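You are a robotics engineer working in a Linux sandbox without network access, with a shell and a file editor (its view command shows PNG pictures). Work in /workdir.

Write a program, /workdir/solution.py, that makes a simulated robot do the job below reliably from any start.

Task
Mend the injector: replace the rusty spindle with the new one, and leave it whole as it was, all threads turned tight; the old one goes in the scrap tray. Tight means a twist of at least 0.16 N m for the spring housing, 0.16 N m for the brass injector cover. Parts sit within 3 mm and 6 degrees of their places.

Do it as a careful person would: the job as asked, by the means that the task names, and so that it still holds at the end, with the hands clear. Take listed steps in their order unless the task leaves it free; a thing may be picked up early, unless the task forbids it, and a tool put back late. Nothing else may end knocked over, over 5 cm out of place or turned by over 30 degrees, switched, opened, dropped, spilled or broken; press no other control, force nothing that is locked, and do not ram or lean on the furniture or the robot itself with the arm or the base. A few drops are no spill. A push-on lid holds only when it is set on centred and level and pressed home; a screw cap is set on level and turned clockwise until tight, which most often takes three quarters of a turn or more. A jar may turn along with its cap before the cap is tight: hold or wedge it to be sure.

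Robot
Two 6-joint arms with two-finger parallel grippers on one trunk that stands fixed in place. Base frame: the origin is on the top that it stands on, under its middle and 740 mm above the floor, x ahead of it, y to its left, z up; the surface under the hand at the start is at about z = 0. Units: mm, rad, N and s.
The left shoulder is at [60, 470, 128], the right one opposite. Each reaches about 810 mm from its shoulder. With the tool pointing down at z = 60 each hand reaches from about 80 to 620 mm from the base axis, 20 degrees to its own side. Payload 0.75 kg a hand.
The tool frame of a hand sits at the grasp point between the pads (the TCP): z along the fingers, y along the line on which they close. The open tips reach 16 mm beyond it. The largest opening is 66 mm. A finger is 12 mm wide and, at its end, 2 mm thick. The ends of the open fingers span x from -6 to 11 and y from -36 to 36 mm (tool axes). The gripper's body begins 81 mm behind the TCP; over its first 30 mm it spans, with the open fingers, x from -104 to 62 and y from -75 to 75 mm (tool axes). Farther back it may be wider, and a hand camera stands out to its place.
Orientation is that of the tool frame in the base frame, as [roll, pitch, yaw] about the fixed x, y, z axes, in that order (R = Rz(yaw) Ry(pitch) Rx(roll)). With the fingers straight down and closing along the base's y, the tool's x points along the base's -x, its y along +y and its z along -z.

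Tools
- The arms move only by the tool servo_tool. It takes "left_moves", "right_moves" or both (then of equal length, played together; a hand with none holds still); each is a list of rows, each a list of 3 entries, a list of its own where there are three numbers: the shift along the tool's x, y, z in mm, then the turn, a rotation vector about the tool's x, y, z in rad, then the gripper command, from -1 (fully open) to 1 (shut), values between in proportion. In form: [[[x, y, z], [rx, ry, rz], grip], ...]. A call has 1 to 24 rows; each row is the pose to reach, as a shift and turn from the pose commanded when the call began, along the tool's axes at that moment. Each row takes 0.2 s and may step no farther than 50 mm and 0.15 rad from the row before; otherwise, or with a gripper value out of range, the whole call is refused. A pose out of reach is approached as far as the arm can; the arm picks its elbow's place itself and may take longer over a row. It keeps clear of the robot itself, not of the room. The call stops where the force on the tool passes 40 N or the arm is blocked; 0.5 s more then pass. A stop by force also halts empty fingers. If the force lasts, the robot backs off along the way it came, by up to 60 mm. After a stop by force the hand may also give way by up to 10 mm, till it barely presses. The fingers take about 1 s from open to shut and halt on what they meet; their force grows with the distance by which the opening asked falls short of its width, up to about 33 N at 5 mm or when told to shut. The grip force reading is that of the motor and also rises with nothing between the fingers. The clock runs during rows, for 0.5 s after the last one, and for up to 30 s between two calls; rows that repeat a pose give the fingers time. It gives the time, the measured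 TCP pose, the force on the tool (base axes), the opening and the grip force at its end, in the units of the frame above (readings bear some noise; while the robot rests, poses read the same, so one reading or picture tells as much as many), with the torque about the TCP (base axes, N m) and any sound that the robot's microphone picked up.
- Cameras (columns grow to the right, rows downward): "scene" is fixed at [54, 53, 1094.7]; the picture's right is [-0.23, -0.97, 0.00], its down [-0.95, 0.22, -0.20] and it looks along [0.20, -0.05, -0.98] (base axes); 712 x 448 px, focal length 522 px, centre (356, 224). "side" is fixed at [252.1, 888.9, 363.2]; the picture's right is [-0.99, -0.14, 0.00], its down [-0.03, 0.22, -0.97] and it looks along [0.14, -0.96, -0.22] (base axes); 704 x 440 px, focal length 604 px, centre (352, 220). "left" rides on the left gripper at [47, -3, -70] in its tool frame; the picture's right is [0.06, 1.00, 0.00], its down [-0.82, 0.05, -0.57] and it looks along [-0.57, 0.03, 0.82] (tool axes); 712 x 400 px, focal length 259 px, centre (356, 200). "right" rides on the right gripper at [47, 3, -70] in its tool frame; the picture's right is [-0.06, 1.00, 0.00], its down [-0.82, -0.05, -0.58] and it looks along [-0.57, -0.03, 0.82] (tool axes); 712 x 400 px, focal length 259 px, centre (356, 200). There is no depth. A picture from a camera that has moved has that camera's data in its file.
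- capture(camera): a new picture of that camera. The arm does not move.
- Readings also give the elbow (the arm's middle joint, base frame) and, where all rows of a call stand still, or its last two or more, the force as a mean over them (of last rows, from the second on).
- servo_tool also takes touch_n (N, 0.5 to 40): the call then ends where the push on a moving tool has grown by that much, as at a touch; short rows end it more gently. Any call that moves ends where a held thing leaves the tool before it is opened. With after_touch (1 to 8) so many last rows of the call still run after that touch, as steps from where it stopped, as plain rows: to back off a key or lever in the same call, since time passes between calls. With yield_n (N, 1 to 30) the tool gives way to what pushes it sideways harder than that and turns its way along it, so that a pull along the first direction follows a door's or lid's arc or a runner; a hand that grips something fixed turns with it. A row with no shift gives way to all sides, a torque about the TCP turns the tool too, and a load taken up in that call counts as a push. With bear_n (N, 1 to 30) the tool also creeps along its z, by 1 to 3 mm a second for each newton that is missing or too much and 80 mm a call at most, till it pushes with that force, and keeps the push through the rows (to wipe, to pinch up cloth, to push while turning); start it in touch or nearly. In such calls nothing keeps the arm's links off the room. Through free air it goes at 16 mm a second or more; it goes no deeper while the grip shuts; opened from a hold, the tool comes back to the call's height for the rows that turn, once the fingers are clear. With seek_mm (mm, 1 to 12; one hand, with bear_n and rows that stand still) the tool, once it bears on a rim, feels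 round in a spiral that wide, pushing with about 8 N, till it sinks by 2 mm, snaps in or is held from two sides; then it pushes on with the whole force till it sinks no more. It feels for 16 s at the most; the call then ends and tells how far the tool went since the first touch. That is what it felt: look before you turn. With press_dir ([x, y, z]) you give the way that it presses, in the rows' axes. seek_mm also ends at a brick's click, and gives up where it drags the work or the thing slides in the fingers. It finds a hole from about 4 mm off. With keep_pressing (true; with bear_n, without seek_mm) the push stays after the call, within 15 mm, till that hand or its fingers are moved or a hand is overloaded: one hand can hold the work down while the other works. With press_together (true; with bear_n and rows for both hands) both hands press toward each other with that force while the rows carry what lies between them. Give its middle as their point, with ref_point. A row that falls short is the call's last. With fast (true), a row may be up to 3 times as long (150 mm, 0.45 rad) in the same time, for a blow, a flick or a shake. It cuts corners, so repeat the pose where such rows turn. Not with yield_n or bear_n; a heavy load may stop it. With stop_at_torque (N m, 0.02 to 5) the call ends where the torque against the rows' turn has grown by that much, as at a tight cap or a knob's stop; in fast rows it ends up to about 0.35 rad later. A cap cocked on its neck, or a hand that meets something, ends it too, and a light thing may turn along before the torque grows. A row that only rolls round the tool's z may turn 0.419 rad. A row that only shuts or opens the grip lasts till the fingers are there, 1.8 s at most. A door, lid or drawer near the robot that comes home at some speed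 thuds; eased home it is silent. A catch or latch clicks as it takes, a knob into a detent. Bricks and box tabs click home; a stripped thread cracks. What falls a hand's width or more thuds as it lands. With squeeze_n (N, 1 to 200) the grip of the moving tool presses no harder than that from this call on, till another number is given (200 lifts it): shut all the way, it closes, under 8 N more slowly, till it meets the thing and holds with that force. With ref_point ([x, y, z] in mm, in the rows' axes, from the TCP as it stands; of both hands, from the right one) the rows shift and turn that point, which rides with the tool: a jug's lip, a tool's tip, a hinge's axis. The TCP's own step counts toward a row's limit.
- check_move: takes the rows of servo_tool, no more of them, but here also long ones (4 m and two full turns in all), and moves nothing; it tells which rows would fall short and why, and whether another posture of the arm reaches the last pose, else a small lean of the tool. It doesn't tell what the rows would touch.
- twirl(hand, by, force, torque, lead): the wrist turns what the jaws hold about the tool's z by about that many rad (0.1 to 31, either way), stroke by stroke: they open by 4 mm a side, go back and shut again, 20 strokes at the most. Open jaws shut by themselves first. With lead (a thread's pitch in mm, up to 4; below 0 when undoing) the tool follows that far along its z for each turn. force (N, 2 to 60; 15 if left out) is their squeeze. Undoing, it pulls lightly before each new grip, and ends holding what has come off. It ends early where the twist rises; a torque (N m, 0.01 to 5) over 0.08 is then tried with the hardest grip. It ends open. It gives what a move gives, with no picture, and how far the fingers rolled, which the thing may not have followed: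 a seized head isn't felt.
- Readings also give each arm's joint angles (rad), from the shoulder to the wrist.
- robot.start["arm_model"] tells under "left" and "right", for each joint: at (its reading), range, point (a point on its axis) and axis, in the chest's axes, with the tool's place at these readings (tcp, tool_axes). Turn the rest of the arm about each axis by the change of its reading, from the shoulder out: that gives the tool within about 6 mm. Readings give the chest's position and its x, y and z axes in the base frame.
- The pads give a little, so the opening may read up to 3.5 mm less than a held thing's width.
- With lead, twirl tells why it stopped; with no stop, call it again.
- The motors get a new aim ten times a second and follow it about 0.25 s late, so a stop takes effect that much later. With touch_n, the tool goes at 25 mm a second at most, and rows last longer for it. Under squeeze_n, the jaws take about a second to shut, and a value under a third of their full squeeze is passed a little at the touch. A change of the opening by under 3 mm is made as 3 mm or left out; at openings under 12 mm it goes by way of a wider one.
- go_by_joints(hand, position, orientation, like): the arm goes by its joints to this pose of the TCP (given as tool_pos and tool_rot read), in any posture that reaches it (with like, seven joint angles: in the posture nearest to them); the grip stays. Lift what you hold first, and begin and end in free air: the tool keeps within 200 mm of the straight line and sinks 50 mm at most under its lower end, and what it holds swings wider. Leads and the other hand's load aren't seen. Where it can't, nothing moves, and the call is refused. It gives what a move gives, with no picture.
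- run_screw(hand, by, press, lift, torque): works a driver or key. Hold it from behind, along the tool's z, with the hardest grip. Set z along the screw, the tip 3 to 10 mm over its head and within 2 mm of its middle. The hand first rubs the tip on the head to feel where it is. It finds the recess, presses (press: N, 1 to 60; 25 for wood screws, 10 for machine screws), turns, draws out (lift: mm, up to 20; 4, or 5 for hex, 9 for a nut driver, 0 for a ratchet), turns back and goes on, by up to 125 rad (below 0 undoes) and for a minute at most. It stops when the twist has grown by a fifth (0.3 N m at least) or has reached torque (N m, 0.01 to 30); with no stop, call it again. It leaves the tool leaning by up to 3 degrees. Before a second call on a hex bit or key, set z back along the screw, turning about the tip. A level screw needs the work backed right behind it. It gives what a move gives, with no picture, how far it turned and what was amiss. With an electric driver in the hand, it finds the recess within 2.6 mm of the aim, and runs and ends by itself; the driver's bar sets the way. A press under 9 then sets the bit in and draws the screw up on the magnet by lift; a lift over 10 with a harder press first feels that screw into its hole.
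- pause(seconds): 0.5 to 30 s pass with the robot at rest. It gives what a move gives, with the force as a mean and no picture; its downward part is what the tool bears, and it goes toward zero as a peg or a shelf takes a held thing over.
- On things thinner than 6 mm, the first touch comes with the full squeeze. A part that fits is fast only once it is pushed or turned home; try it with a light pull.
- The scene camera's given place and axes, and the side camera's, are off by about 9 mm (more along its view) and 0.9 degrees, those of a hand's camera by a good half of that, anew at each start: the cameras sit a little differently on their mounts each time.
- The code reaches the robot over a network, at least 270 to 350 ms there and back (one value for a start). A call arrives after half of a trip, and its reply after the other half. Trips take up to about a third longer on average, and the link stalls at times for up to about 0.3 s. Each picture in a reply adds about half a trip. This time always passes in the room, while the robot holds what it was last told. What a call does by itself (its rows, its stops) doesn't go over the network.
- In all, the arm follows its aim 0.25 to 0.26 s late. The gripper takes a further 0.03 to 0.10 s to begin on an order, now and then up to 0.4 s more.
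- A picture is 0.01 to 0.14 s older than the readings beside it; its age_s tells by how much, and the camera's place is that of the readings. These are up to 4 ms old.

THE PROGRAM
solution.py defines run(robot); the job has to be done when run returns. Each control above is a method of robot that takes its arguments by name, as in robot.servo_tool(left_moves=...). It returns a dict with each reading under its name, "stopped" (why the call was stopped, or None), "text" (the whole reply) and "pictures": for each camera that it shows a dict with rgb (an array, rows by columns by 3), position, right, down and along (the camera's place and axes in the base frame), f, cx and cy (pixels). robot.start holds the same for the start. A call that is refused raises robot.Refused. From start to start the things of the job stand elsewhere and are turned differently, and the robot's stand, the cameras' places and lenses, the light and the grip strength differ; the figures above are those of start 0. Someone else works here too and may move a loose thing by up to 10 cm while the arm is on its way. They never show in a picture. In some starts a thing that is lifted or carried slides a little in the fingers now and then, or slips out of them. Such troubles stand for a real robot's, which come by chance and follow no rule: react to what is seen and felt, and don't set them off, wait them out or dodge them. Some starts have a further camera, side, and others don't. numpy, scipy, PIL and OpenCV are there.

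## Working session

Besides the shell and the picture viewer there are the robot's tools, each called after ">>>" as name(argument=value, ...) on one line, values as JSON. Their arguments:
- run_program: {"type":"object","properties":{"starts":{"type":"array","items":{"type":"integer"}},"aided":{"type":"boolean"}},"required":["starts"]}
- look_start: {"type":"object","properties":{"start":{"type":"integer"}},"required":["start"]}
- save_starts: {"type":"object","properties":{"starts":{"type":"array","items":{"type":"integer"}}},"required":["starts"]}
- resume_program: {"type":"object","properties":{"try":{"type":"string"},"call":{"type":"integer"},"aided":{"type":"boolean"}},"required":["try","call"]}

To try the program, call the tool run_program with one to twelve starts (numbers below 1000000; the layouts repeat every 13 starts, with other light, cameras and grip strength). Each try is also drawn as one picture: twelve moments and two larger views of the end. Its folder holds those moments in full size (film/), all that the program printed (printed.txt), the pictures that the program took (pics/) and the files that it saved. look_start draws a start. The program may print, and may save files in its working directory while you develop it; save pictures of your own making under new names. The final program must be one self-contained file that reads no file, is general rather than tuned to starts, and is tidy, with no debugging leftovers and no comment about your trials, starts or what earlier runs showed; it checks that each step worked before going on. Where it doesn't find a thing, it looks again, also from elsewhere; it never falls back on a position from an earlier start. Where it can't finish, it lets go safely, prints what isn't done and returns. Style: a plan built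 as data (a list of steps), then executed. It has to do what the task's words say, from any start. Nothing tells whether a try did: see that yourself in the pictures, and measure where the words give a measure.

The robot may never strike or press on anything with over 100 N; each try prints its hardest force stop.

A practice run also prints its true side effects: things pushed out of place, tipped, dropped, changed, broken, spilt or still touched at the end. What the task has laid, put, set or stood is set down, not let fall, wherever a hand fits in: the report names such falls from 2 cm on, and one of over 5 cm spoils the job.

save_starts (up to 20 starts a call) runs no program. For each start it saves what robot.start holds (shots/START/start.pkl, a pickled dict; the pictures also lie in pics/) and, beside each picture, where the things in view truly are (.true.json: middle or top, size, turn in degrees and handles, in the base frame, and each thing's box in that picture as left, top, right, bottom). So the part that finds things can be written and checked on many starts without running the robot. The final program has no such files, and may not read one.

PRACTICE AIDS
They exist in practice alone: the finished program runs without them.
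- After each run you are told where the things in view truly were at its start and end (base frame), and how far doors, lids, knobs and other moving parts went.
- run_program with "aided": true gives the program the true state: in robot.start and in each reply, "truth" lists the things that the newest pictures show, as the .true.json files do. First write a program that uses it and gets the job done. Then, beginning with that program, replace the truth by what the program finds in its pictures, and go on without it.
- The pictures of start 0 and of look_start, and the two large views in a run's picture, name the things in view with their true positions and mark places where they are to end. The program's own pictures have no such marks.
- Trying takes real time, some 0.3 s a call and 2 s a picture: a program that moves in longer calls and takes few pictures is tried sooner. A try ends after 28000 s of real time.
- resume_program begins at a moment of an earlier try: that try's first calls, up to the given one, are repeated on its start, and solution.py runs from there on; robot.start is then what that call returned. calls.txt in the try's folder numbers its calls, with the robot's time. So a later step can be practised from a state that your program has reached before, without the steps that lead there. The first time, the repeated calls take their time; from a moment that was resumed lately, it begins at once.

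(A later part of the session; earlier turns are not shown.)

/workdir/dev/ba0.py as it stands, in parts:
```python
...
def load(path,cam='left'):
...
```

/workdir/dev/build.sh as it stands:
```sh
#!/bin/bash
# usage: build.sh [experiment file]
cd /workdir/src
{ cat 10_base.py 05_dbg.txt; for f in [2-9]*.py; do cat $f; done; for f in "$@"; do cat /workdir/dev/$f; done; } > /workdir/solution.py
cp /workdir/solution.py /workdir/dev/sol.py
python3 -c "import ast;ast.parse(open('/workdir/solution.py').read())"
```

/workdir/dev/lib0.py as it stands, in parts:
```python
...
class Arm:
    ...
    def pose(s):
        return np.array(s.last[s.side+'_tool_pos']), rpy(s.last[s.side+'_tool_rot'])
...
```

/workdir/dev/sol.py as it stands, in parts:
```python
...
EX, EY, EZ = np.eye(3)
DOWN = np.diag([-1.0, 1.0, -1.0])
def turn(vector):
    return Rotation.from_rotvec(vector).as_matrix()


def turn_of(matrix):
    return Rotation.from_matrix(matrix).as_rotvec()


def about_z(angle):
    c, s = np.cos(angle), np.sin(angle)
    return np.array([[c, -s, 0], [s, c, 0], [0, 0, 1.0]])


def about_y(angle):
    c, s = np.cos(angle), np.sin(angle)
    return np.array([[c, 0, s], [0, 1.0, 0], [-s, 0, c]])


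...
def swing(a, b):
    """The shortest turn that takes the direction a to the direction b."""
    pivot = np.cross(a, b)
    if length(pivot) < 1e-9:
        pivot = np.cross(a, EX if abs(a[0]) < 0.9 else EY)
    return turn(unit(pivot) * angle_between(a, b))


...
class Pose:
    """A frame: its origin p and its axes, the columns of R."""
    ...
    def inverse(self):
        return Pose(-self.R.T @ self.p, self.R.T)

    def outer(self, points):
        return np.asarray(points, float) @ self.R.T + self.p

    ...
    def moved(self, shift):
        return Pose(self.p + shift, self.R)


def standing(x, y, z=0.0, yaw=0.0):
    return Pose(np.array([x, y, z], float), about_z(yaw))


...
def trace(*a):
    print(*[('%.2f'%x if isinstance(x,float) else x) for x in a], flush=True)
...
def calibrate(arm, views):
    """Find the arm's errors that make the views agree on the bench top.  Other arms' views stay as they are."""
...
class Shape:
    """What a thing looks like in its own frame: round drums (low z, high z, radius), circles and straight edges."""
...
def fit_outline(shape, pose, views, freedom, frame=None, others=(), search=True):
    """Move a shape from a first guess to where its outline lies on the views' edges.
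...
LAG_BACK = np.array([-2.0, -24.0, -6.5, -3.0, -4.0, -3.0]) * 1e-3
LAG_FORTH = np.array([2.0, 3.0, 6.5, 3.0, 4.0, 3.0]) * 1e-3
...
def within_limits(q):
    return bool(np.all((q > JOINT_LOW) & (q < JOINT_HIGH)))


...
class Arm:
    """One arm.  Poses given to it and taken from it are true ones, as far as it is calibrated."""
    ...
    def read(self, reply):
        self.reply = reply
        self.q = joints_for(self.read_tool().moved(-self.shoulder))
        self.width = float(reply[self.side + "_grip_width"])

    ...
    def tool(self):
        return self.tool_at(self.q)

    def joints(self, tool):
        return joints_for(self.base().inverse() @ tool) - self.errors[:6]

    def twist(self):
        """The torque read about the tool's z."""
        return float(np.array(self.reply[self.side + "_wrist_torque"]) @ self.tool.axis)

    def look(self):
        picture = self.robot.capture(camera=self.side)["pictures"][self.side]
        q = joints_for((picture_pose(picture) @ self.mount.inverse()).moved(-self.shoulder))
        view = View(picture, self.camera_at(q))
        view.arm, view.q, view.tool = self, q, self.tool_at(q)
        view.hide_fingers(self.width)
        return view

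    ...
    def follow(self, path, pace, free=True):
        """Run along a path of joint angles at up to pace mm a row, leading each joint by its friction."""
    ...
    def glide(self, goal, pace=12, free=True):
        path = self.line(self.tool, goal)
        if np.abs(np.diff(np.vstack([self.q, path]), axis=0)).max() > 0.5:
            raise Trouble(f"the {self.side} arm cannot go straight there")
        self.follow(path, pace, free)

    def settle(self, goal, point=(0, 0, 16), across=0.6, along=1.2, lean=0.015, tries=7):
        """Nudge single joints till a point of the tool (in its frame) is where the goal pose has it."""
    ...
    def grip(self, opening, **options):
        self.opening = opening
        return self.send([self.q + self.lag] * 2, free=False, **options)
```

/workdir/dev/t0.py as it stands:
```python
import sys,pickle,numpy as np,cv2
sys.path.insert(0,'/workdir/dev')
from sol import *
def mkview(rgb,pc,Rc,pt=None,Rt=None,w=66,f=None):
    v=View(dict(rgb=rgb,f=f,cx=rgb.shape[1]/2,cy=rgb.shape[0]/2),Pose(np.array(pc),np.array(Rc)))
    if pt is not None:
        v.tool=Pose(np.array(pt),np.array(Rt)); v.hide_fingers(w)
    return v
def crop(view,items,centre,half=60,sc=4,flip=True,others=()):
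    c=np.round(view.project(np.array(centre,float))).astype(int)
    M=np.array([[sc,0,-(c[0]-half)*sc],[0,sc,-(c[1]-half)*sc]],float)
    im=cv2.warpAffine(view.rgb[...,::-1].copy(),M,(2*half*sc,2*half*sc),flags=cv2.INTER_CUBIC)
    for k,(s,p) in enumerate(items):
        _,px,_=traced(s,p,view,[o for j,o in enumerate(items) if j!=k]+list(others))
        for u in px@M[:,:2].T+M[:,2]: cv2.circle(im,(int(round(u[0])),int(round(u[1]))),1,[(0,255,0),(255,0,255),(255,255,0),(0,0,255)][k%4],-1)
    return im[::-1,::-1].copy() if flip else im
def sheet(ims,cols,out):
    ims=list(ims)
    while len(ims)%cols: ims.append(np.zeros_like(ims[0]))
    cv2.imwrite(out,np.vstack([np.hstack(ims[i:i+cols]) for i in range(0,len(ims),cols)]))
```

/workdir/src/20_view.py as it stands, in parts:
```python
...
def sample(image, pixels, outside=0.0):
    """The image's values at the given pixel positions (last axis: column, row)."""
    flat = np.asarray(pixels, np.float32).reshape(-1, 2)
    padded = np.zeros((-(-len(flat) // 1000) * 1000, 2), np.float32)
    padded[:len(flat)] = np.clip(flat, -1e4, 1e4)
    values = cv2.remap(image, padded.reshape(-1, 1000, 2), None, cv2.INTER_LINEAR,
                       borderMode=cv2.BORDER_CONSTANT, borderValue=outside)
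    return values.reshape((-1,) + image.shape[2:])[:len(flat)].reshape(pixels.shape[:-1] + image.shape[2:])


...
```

```bash
cd /workdir; cat > dev/t1.py <<'EOF'
from t0 import *
import time
COVER=Shape('cover',[(0,78,24),(78,80,22)],[(0,0,0,24),(0,0,78,24),(0,0,80,22)])
SP=Shape('sp',[(0,32,2.8),(32,41,10),(41,75,5)],[(0,0,32,10),(0,0,41,10),(0,0,75,5),(0,0,41,5)],step=1.2)
for s in (0,13):
    D=pickle.load(open(f'/workdir/dev/V9_{s}.pkl','rb'))
    V=[mkview(d['rgb'],d['pc'],d['Rc'],d['ptool'],d['Rtool'],d['r']['left_grip_width'],d['f']) for d in D[:19]]
    T={t['name']:t for t in D[0]['truth']}
    c=T['brass injector cover']['centre']; t=time.time()
    F=fit_outline(COVER,standing(c[0],c[1],74),V,[5,5,2,0,0,0]); print(F.pose.p,F.support,F.extent,time.time()-t)
    for v in V:
        G=fit_outline(COVER,F.pose,[v],[3,3,0,0,0,0]); print('   ',G.pose.p-F.pose.p,round(G.support,2),G.extent)
    c=T['new spindle']['centre']
    H=fit_outline(SP,standing(c[0],c[1],0),V,[5,5,2,0,0,0],others=[(COVER,F.pose)]); print(H.pose.p,H.support,H.extent,c)
    if s==0:
        sheet([crop(v,[(COVER,F.pose)],F.pose.outer([0,0,50]),50,4) for v in V[2:10]]+[crop(v,[(SP,H.pose)],H.pose.outer([0,0,40]),25,8) for v in V[2:10]],4,'/workdir/m0.png')
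EOF
cd dev; python3 t1.py
```

```text
[346.29 205.33  73.61] 0.6900791257899291 4168 1.2084181308746338
    [ 0.16 -0.4   0.  ] 0.77 261
    [0.03 0.12 0.  ] 0.75 255
    [0.15 0.17 0.  ] 0.76 259
    [0.14 0.5  0.  ] 0.73 260
    [-0.31  1.09  0.  ] 0.74 131
    [-0.43  0.61  0.  ] 0.72 152
    [-0.21 -0.39  0.  ] 0.7 224
    [-0.28 -0.44  0.  ] 0.7 259
    [ 0.59 -0.15  0.  ] 0.72 236
    [ 0.17 -0.3   0.  ] 0.77 228
    [0.04 0.23 0.  ] 0.69 240
    [ 0.04 -0.32  0.  ] 0.78 93
    [-0.04  0.54  0.  ] 0.67 258
    [ 0.59 -0.64  0.  ] 0.77 170
    [-0.23 -0.11  0.  ] 0.77 160
    [ 1.12 -0.29  0.  ] 0.73 250
    [0.35 0.17 0.  ] 0.78 209
    [ 0.26 -0.37  0.  ] 0.75 259
    [-0.12 -0.6   0.  ] 0.69 261Traceback (most recent call last):
  File "/workdir/dev/t1.py", line 14, in <module>
    H=fit_outline(SP,standing(c[0],c[1],0),V,[5,5,2,0,0,0],others=[(COVER,F.pose)]); print(H.pose.p,H.support,H.extent,c)
  File "/workdir/dev/sol.py", line 351, in fit_outline
    slopes = measure(scaled, np.zeros(1), 1.0)[0]
             ~~~~~~~^^^^^^^^^^^^^^^^^^^^^^^^^^
  File "/workdir/dev/sol.py", line 347, in measure
    strengths.append(view.edge_strength(across, normals[:, None], blur))
                     ~~~~~~~~~~~~~~~~~~^^^^^^^^^^^^^^^^^^^^^^^^^^^^^^^^
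  File "/workdir/dev/sol.py", line 181, in edge_strength
    xx, xy, yy = np.moveaxis(sample(self.gradients(blur), pixels), -1, 0)
                             ~~~~~~^^^^^^^^^^^^^^^^^^^^^^^^^^^^^^
  File "/workdir/dev/sol.py", line 127, in sample
    values = cv2.remap(image, padded.reshape(-1, 1000, 2), None, cv2.INTER_LINEAR,
                       borderMode=cv2.BORDER_CONSTANT, borderValue=outside)
cv2.error: OpenCV(4.12.0) /io/opencv/modules/imgproc/src/imgwarp.cpp:1703: error: (-215:Assertion failed) !_map1.empty() in function 'remap'
```

View /workdir/m0.png

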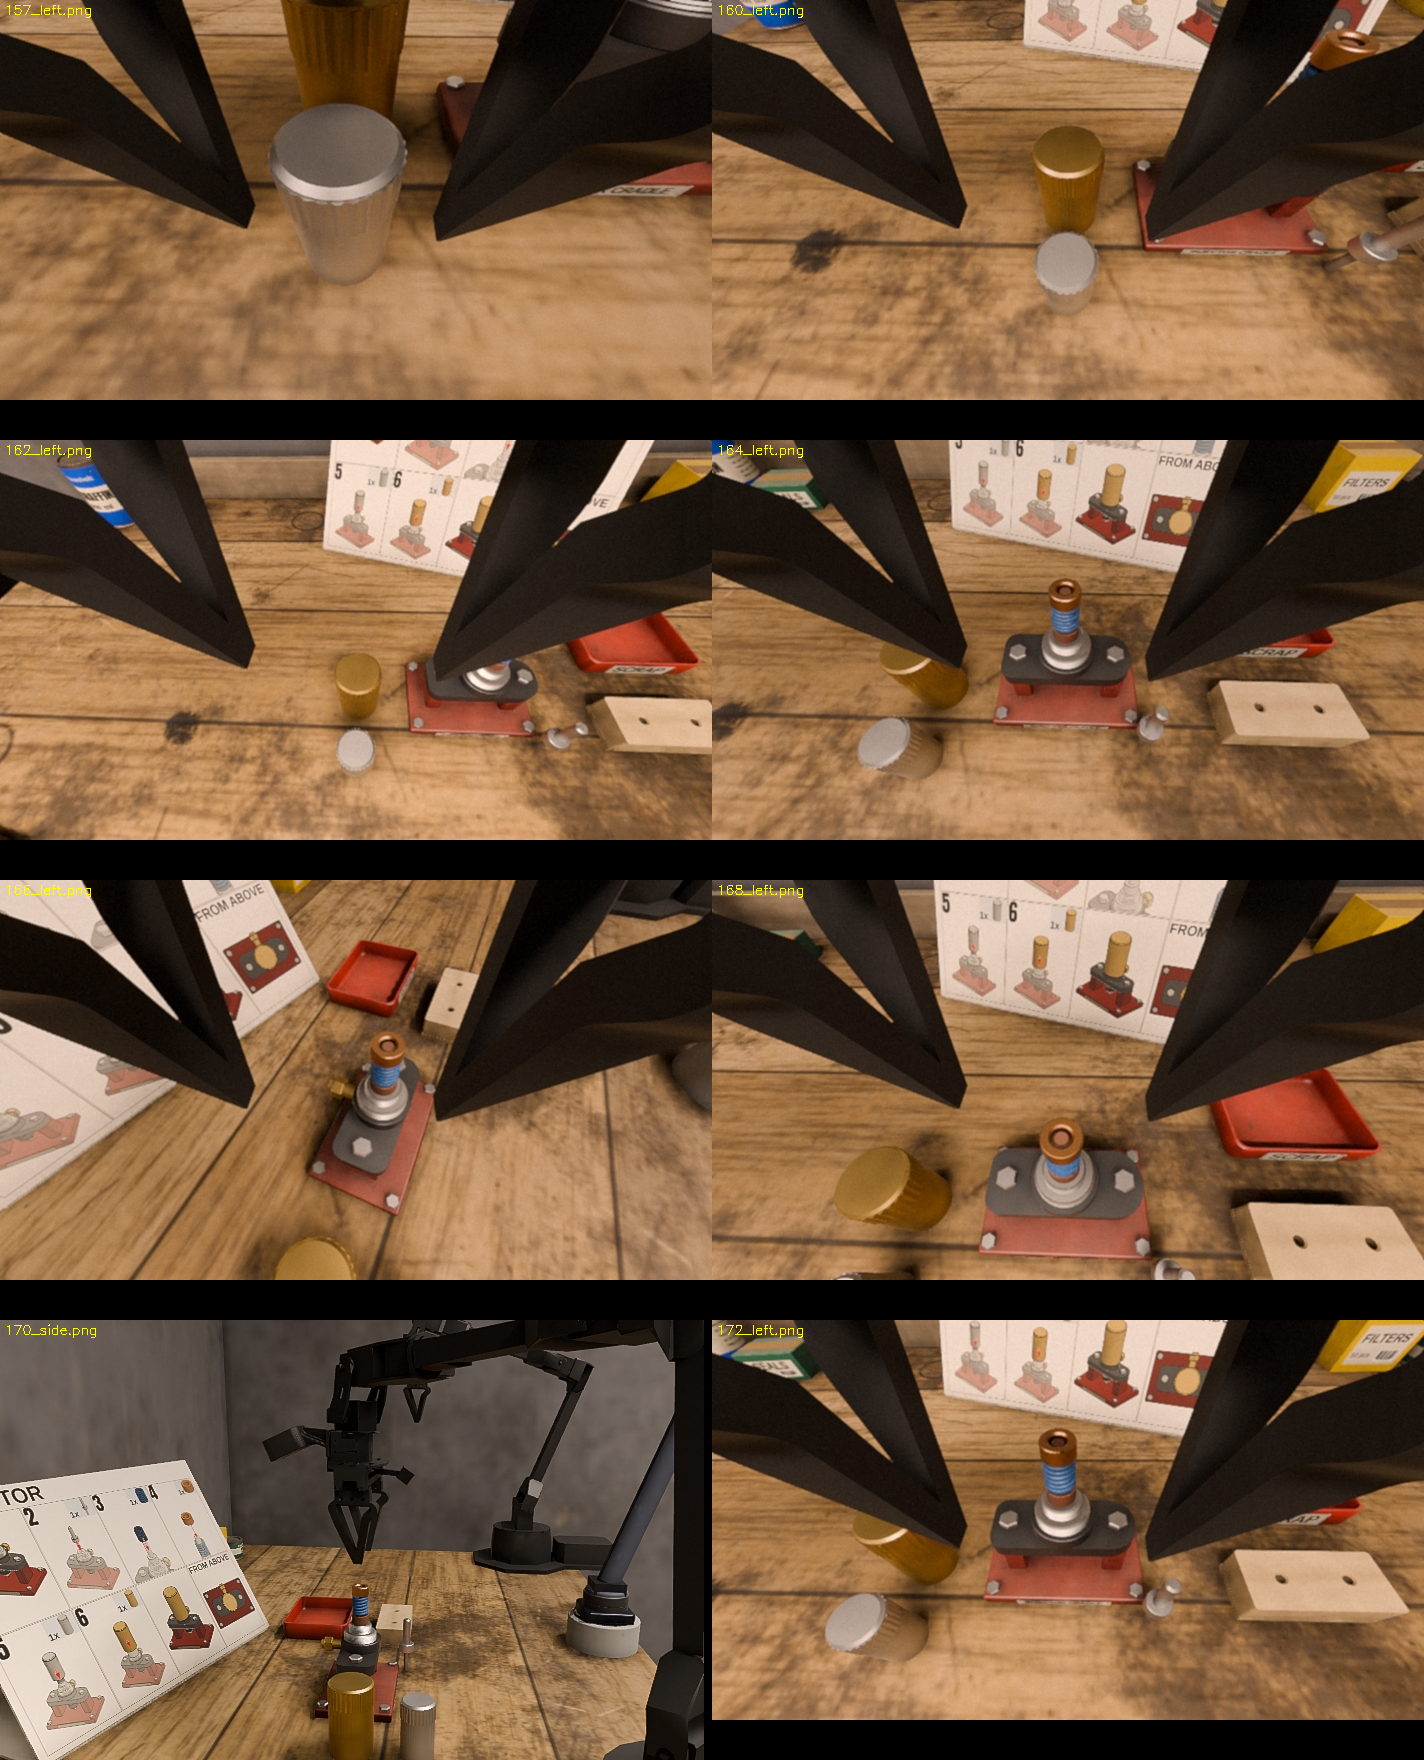

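```bash
cd /workdir; sed -i 's|padded = np.zeros((-(-len(flat) // 1000) \* 1000, 2), np.float32)|padded = np.zeros(((len(flat) // 1000 + 1) * 1000, 2), np.float32)|' src/20_view.py; dev/build.sh; cd dev; python3 t1.py | grep -v '^    '
```

```text
[346.29 205.33  73.61] 0.6900791257899291 4168 1.2100858688354492
[292.63 133.66  -1.57] 0.616988225167651 2061 [286.0, 129.0, 38.0]
[346.08 204.69  73.99] 0.7342355260741429 4192 0.8776817321777344
[292.54 133.08  -1.21] 0.6362658944729935 1791 [286.0, 129.0, 38.0]
```

View /workdir/m0.png

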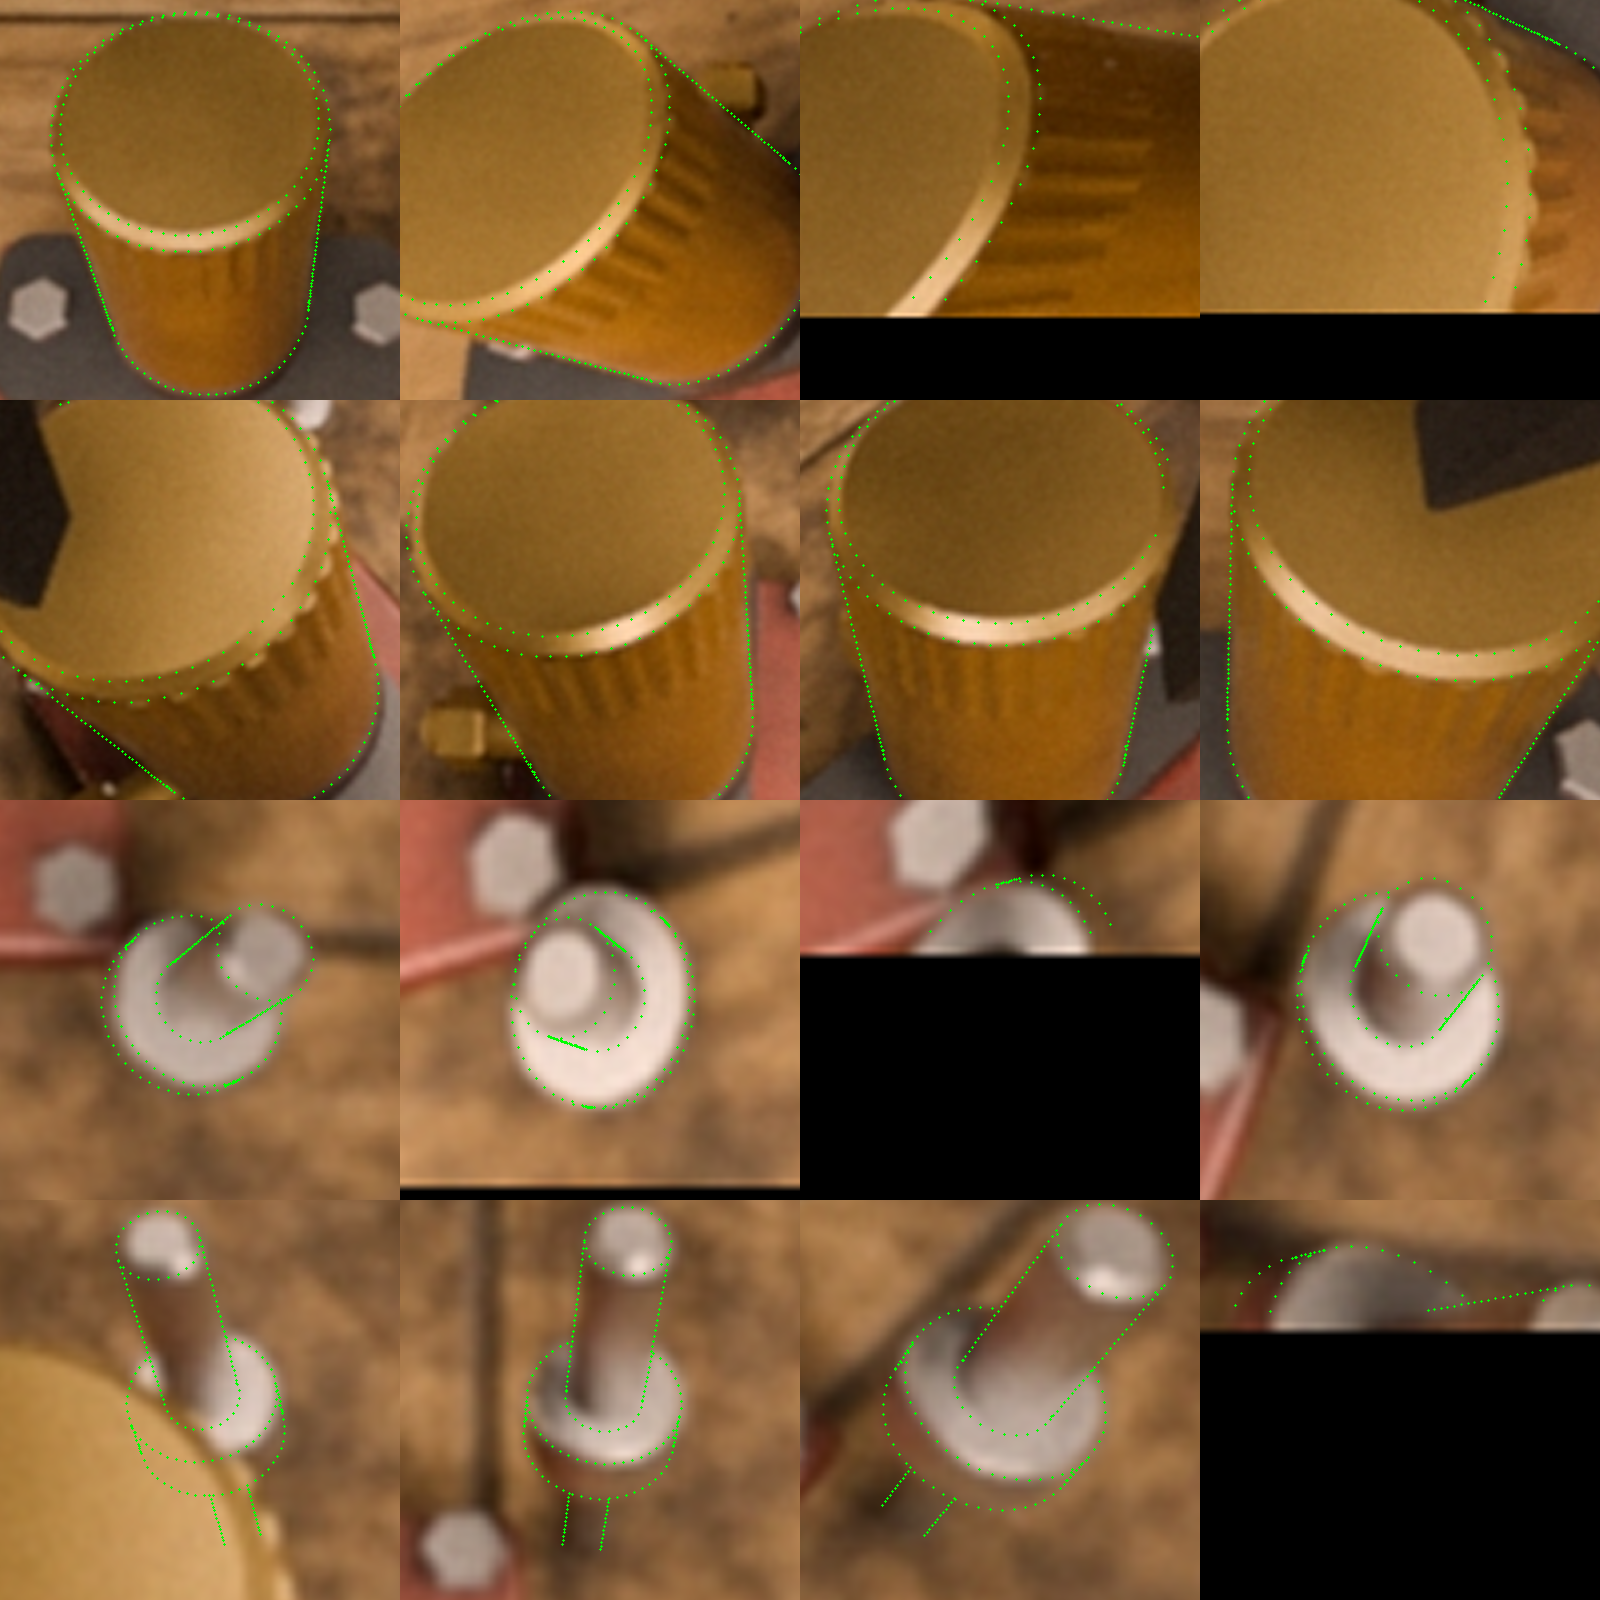

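```bash
cd /workdir; cat > dev/xh.py <<'EOF'

VIEWS=[]
def snap(arm,tag):
    v=arm.look()
    VIEWS.append(dict(tag=tag,rgb=v.rgb,f=v.f,q=v.q,cam=(v.camera.p,v.camera.R),tool=(v.tool.p,v.tool.R),w=arm.width,truth=TRUTH(arm)))
    return v
def dump(): _pickle.dump(VIEWS,open('views.pkl','wb'))
def TRUTH(arm): return {t['name']:t for t in arm.reply.get('truth',[]) if 'centre' in t}
def tinfo(arm,name):
    t=TRUTH(arm).get(name)
    return None if t is None else (t['centre'],t['yaw'],t['tilt'])
def say(arm,tag,name=None):
    s=arm.side
    trace(tag,arm.reply['clock'],arm.tool.p,'F',arm.reply[s+'_ft_force'],'tw',arm.twist(),'w',arm.width,arm.reply[s+'_grip_force'],tinfo(arm,name) if name else '',[l for l in arm.reply['text'].split('\n') if not l.startswith(('right','chest','left','clock'))])
def hover(x,y,z,yaw=0,pitch=0,roll=0): return Pose(np.array([x,y,z],float),about_z(yaw)@turn([roll,0,0])@about_y(pitch)@DOWN)
def jmove(arm,goal,pace=30):
    q=arm.joints(goal); assert within_limits(q),q
    arm.follow(arm.q+(q-arm.q)*np.linspace(0,1,12)[1:,None],pace)
def survey(arm,c):
    V=[]
    for a in [(-20,60,310,0),(-20,-80,310,-0.6),(0,-100,240,-1.3),(0,0,220,-2.2),(0,0,220,-1.0,0.3),(-60,0,220,0),(0,-60,220,1.2),(0,0,240,0,0.4),(-20,0,240,0,-0.2,-0.4),(-20,130,160,-0.6)]:
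        jmove(arm,hover(c[0]+a[0],c[1]+a[1],*a[2:])); V.append(snap(arm,'survey'))
    trace(calibrate(arm,V))
    for d,v in zip(VIEWS,V): d.update(cam=(v.camera.p,v.camera.R),tool=(v.tool.p,v.tool.R))
    return V
EOF
cat > dev/x2.py <<'EOF'
COVER=Shape('brass injector cover',[(0,78,24),(78,80,22)],[(0,0,0,24),(0,0,78,24),(0,0,80,22)])
HOUS=Shape('spring housing',[(0,62,18),(62,64,16)],[(0,0,0,18),(0,0,62,18),(0,0,64,16)])
COL=Shape('bronze spring collar',[(0,11,10.5)],[(0,0,0,10.5),(0,0,11,10.5),(0,0,11,6)],step=1.2)
SPR=Shape('blue pressure spring',[(0,25,10)],[(0,0,0,10),(0,0,25,10)],step=1.2)
SP=Shape('new spindle',[(0,32,2.8),(32,39,10),(39,75,4.5)],[(0,0,32,10),(0,0,39,10),(0,0,75,4)],step=1.2)
RS=Shape('rusty spindle',[(0,32,2.8),(32,39,10),(39,75,4.5)],[(0,0,32,10),(0,0,39,10),(0,0,75,4)],step=1.2)
def roll(arm,a,dz=0,step=0.3,**kw):
    n=int(np.ceil(abs(a)/step)); g=float(np.clip(1-2*arm.opening/66,-1,1))
    arm.read(arm.robot.servo_tool(left_moves=[[[0,0,dz*(i+1)/n],[0,0,a*(i+1)/n],g] for i in range(n)],**kw))
    return arm.reply['stopped']
def go(arm,goal,point=(0,0,16),across=0.8):
    arm.glide(goal,20); ok=arm.settle(goal,point,across=across); trace('   settled',ok,arm.tool.outer(point)-goal.outer(point))
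def unscrew(arm,A,z,shape,w):
    arm.grip(min(66,w+18))
    go(arm,hover(A[0],A[1],z+45,0)); arm.glide(hover(A[0],A[1],z,0),8); arm.settle(hover(A[0],A[1],z,0),(0,0,0))
    roll(arm,1.5)
    for k in range(8):
        arm.grip(0); roll(arm,-3,-0.6); say(arm,'stroke',shape.name)
        if k<7: arm.grip(min(66,w+14)); roll(arm,3)
    arm.grip(min(66,w+14)); roll(arm,1.5); arm.lag=np.clip(arm.lag,LAG_BACK,LAG_FORTH)
    arm.grip(0); say(arm,'shut',shape.name)
def inhand(arm,shape,held,tag):
    v=snap(arm,tag+' held '+shape.name); t=arm.tool
    F=fit_outline(shape,t@held,[v],[3,1,3,0.02,0.08,0],frame=t)
    h=t.inverse()@F.pose
    trace('   inhand',tag,shape.name,h.p,np.degrees(turn_of(h.R@held.R.T)),'from',held.p,F.support,F.extent,tinfo(arm,shape.name))
    return h
def lift(arm,dz,pace=8):
    t=arm.tool; arm.glide(t.moved([0,0,dz]),pace); say(arm,'lifted')
def level(arm,held,p,yaw=0):
    R=about_z(yaw)@DOWN; R=swing(R@held.axis,EZ)@R
    return Pose(np.array(p,float)-R@held.p,R)
def put(arm,shape,held,p,w):
    g=level(arm,held,p)
    arm.glide(Pose(np.r_[g.p[:2],max(arm.tool.p[2],g.p[2]+40)],g.R),20); arm.glide(g.moved([0,0,12]),15); arm.settle(g.moved([0,0,12]),held.p,1.5,2)
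    held=inhand(arm,shape,held,'low')
    arm.glide(arm.tool.moved([0,0,-16]),2,free=False); say(arm,'down',shape.name); trace('   foot',arm.tool.outer(held.p))
    foot=arm.tool.outer(held.p)
    arm.grip(min(66,w+16)); say(arm,'open',shape.name); arm.lag=np.clip(arm.lag,LAG_BACK,LAG_FORTH)
    lift(arm,40); arm.grip(66)
    v=snap(arm,'parked '+shape.name); F=fit_outline(shape,standing(*foot[:2]),[v],[3,3,0,0,0,0]); trace('   parked',F.pose.p,F.support,tinfo(arm,shape.name))
    arm.glide(hover(*arm.tool.p[:2],230),25)
    return F.pose
def pick(arm,shape,pose,z,w,dx=2.0):
    x,y=pose.p[:2]; arm.grip(66)
    arm.glide(hover(x,y,max(arm.tool.p[2],z+60)),25); V=[]
    for yaw in (-1.0,0.6,0):
        arm.glide(hover(x,y,z+45,yaw),25); V.append(snap(arm,'before '+shape.name))
    F=fit_outline(shape,pose,V,[3,3,1,0,0,0]); trace('   seen',shape.name,F.pose.p,F.support,tinfo(arm,shape.name)); pose=F.pose
    x,y=pose.p[:2]; arm.grip(min(66,w+16))
    g=hover(x+dx,y,z); arm.glide(g,8); arm.settle(g,(0,0,10)); trace('   at',arm.tool.p-g.p)
    t=arm.tool
    arm.grip(0); say(arm,'shut',shape.name)
    h=arm.tool.inverse()@pose; h.p[1]=0
    return h
def insert(arm,shape,held,A,mouth,seat,w):
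    g=level(arm,held,[A[0],A[1],mouth+6])
    arm.glide(Pose(np.r_[arm.tool.p[:2],g.p[2]+25],arm.tool.R),20); arm.glide(g.moved([0,0,25]),20); arm.glide(g,8)
    held=inhand(arm,shape,held,'over')
    g=level(arm,held,[A[0],A[1],mouth+3]); ok=arm.settle(g,held.p,0.6); trace('   settled',ok,arm.tool.outer(held.p)-g.outer(held.p))
    snap(arm,'aligned '+shape.name)
    for z in list(np.arange(mouth-3,seat,-8))+[seat-3]:
        arm.glide(level(arm,held,[A[0],A[1],z]),2); trace('   want',z,'foot',arm.tool.outer(held.p)-[A[0],A[1],0],arm.reply['left_ft_force'],tinfo(arm,shape.name))
        if arm.tool.outer(held.p)[2]>z+7: break
    snap(arm,'inserted '+shape.name)
    return held
def leave(arm,shape,w,A):
    arm.grip(min(66,w+16)); say(arm,'open',shape.name); arm.glide(hover(A[0],A[1],185),8); arm.grip(66); snap(arm,'fitted '+shape.name); say(arm,'left',shape.name)
def screw(arm,shape,w):
    roll(arm,-1.5); say(arm,'back',shape.name)
    for k in range(9):
        s=roll(arm,3,0.6,step=0.15,stop_at_torque=0.2); say(arm,'stroke',shape.name)
        if s: break
        arm.grip(min(66,w+14)); roll(arm,-3,-0.4); arm.grip(0)
    arm.read(arm.robot.pause(seconds=1)); say(arm,'pause',shape.name)
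    arm.lag=np.clip(arm.lag*0,LAG_BACK,LAG_FORTH)
def run(robot):
  try:
    arm=Arm(robot,'left'); c=TRUTH(arm)['brass injector cover']['centre']; s=TRUTH(arm)['new spindle']['centre']
    V=survey(arm,c)
    F=fit_outline(COVER,standing(c[0],c[1],74),V,[6,6,2,0,0,0]); A=F.pose.p; trace('axis',A,F.support,c)
    S=fit_outline(SP,standing(s[0]+A[0]-c[0],s[1]+A[1]-c[1],0),V,[4,4,0,0,0,0]).pose
    P={}
    jmove(arm,hover(A[0]-20,A[1]+130,230))
    for shape,z,w,foot,up,spot in ((COVER,138,48,79,85,(60,150)),(HOUS,134,36,89,70,(-20,150))):
        unscrew(arm,A,z+3,shape,w)
        held=arm.tool.inverse()@standing(A[0],A[1],foot); held=inhand(arm,shape,held,'seat')
        lift(arm,up,6); held=inhand(arm,shape,held,'up')
        P[shape]=put(arm,shape,held,[A[0]+spot[0],A[1]+spot[1],0],w)
    for shape,z,w,foot,up,spot in ((COL,149,21,130,30,(-90,150)),(SPR,130,20,105,55,(-120,80))):
        held=pick(arm,shape,standing(A[0],A[1],foot),z,w)
        lift(arm,up,6); held=inhand(arm,shape,held,'up')
        P[shape]=put(arm,shape,held,[A[0]+spot[0],A[1]+spot[1],0],w)
    held=pick(arm,RS,standing(A[0],A[1],64),132,10); lift(arm,55,6); held=inhand(arm,RS,held,'up')
    arm.glide(hover(A[0]-10,A[1]+15,200),10); arm.glide(hover(A[0]-100,A[1]-10,200),20)
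    put(arm,RS,held,[A[0]-130,A[1]-20,0],10)
    for yaw,pitch,z in ((0,0,140),(1,0,140),(-1,0,140),(-2,0,140),(0,-0.4,140),(0,0.5,140)):
        arm.glide(hover(A[0],A[1],z,yaw,pitch),25); snap(arm,'bore')
    arm.glide(hover(A[0],A[1],200),25)
    held=pick(arm,SP,S,68,10); lift(arm,30,6); held=inhand(arm,SP,held,'up')
    insert(arm,SP,held,A,96,64,10); leave(arm,SP,10,A)
    for shape,z,w,mouth,seat in ((SPR,25,20,139,105),(COL,19,21,139,130)):
        held=pick(arm,shape,P[shape],z,w); lift(arm,30,6); held=inhand(arm,shape,held,'up')
        insert(arm,shape,held,A,mouth,seat,w); leave(arm,shape,w,A)
    for shape,z,w,mouth,seat in ((HOUS,50,36,141,89),(COVER,64,48,148,79)):
        held=pick(arm,shape,P[shape],z,w,0); lift(arm,30,6); held=inhand(arm,shape,held,'up')
        insert(arm,shape,held,A,mouth,seat,w); screw(arm,shape,w); leave(arm,shape,w,A)
  finally: dump()
EOF
dev/build.sh xh.py x2.py
```

```text
(no output)
```

>>> run_program(starts=[0], aided=true)

```text
start 0: the program ran to its end; ended at 847 s after 447 calls; force stops 0; side effects: inj collar on the floor; picture: runs/011_start0/film.png
truly, at the start (base frame, mm): new spindle middle [286.0, 129.0, 38.0], turned 158.0 degrees; brass injector cover middle [340.0, 200.0, 114.0], turned -90.0 degrees; scrap tray top [430.0, -20.0, 4.0], turned -90.0 degrees; leaflet middle [664.0, 179.0, 133.0], turned -107.0 degrees
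truly, at the end (base frame, mm): new spindle middle [572.0, 310.0, 10.0], turned -39.0 degrees; blue pressure spring middle [275.0, 267.0, 13.0], turned -90.0 degrees; bronze spring collar middle [-248.0, 213.0, -734.0], turned 178.0 degrees; brass injector cover middle [340.0, 200.0, 119.0], turned 154.0 degrees; rusty spindle middle [175.0, 179.0, 10.0], turned -86.0 degrees; scrap tray top [430.0, -20.0, 4.0], turned -90.0 degrees; spindle block middle [310.0, 0.0, 15.0], turned -90.0 degrees; scrap tray middle [430.0, -20.0, 14.0], turned -90.0 degrees; leaflet middle [664.0, 179.0, 133.0], turned -107.0 degrees
[340.0, 200.0, 116.0], -159.0, 0) []
open 759.40 [345.26 205.08 127.53] F [0.0, 0.8, -0.5] tw 0.04 w 51.80 0.10 ([340.0, 200.0, 116.0], -159.0, 0) []
left 763.90 [346.59 206.97 185.34] F [1.0, 1.0, -3.7] tw -0.03 w 65.80 0.00 ([340.0, 200.0, 116.0], -159.0, 0) []
   seen brass injector cover [406.43 354.71  -1.42] 0.64 ([402.0, 348.0, 40.0], -157.0, 0)
   at [-0.35 -0.18 -0.96]
shut 788.50 [405.59 354.53  62.65] F [-1.3, -0.4, 5.0] tw -0.01 w 47.50 32.90 ([402.0, 349.0, 40.0], -158.0, 0) []
lifted 790.70 [403.81 355.44  85.04] F [-0.4, 0.6, -8.8] tw -0.03 w 47.50 32.70  []
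   inhand up brass injector cover [-1.92  0.57 63.86] [ 0.06 -0.28  0.  ] from [-1.11  0.   64.06] 0.83 167 ([400.0, 349.0, 63.0], -157.0, 1)
   inhand over brass injector cover [-1.48  0.55 64.34] [-0.01  0.39 -0.  ] from [-1.92  0.57 63.86] 0.79 165 ([339.0, 199.0, 197.0], -158.0, 0)
   settled False [-0.3   1.66 -0.34]
   want 145 foot [ -0.1   -0.07 145.25] [3.8, -2.6, 0.2] ([339.0, 200.0, 187.0], -158.0, 0)
   want 137 foot [ -0.62  -0.73 136.92] [3.1, -2.1, 0.3] ([339.0, 199.0, 179.0], -157.0, 0)
   want 129 foot [  0.19   0.09 130.25] [0.8, -1.1, -0.9] ([339.0, 200.0, 172.0], -157.0, 0)
   want 121 foot [  0.78  -0.28 121.24] [-0.5, -0.6, -1.0] ([340.0, 200.0, 163.0], -157.0, 0)
   want 113 foot [ -0.36  -0.23 113.24] [2.0, -0.2, 0.9] ([339.0, 200.0, 155.0], -158.0, 0)
   want 105 foot [ -0.44   0.06 104.63] [2.0, -0.8, 0.4] ([339.0, 200.0, 146.0], -158.0, 0)
   want 97 foot [ 0.72 -1.03 96.93] [1.2, -1.1, -0.3] ([340.0, 199.0, 138.0], -158.0, 0)
   want 89 foot [ 0.64  0.51 87.82] [0.4, 0.0, 0.0] ([340.0, 200.0, 129.0], -158.0, 0)
   want 81 foot [ 0.01  1.01 79.82] [0.9, -0.8, -0.2] ([339.0, 201.0, 121.0], -158.0, 0)
   want 76 foot [ 0.26 -0.27 77.33] [0.4, 0.1, 11.9] ([340.0, 200.0, 119.0], -158.0, 0)
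back 832.10 [344.17 190.16 140.76] F [10.5, -19.5, -3.3] tw 0.65 w 41.50 32.40 ([340.0, 200.0, 119.0], -156.0, 0) []
stroke 834.50 [332.65 195.81 139.8 ] F [0.6, -0.6, -3.0] tw 0.10 w 41.20 30.80 ([340.0, 200.0, 119.0], 156.0, 0) ['stopped in row 7 (left hand): the torque grew by the amount asked; the commanded pose is now the measured one']
pause 836.30 [331.56 194.89 140.09] F [-2.4, 0.6, -2.2] tw -0.03 w 40.20 27.80 ([340.0, 200.0, 119.0], 154.0, 0) []
open 837.90 [332.65 195.81 139.99] F [-0.4, 1.2, -0.9] tw -0.04 w 64.20 0.00 ([340.0, 200.0, 119.0], 154.0, 0) []
left 846.10 [347.18 207.99 186.06] F [0.3, -0.1, -3.1] tw -0.03 w 64.20 0.00 ([340.0, 200.0, 119.0], 154.0, 0) []
```

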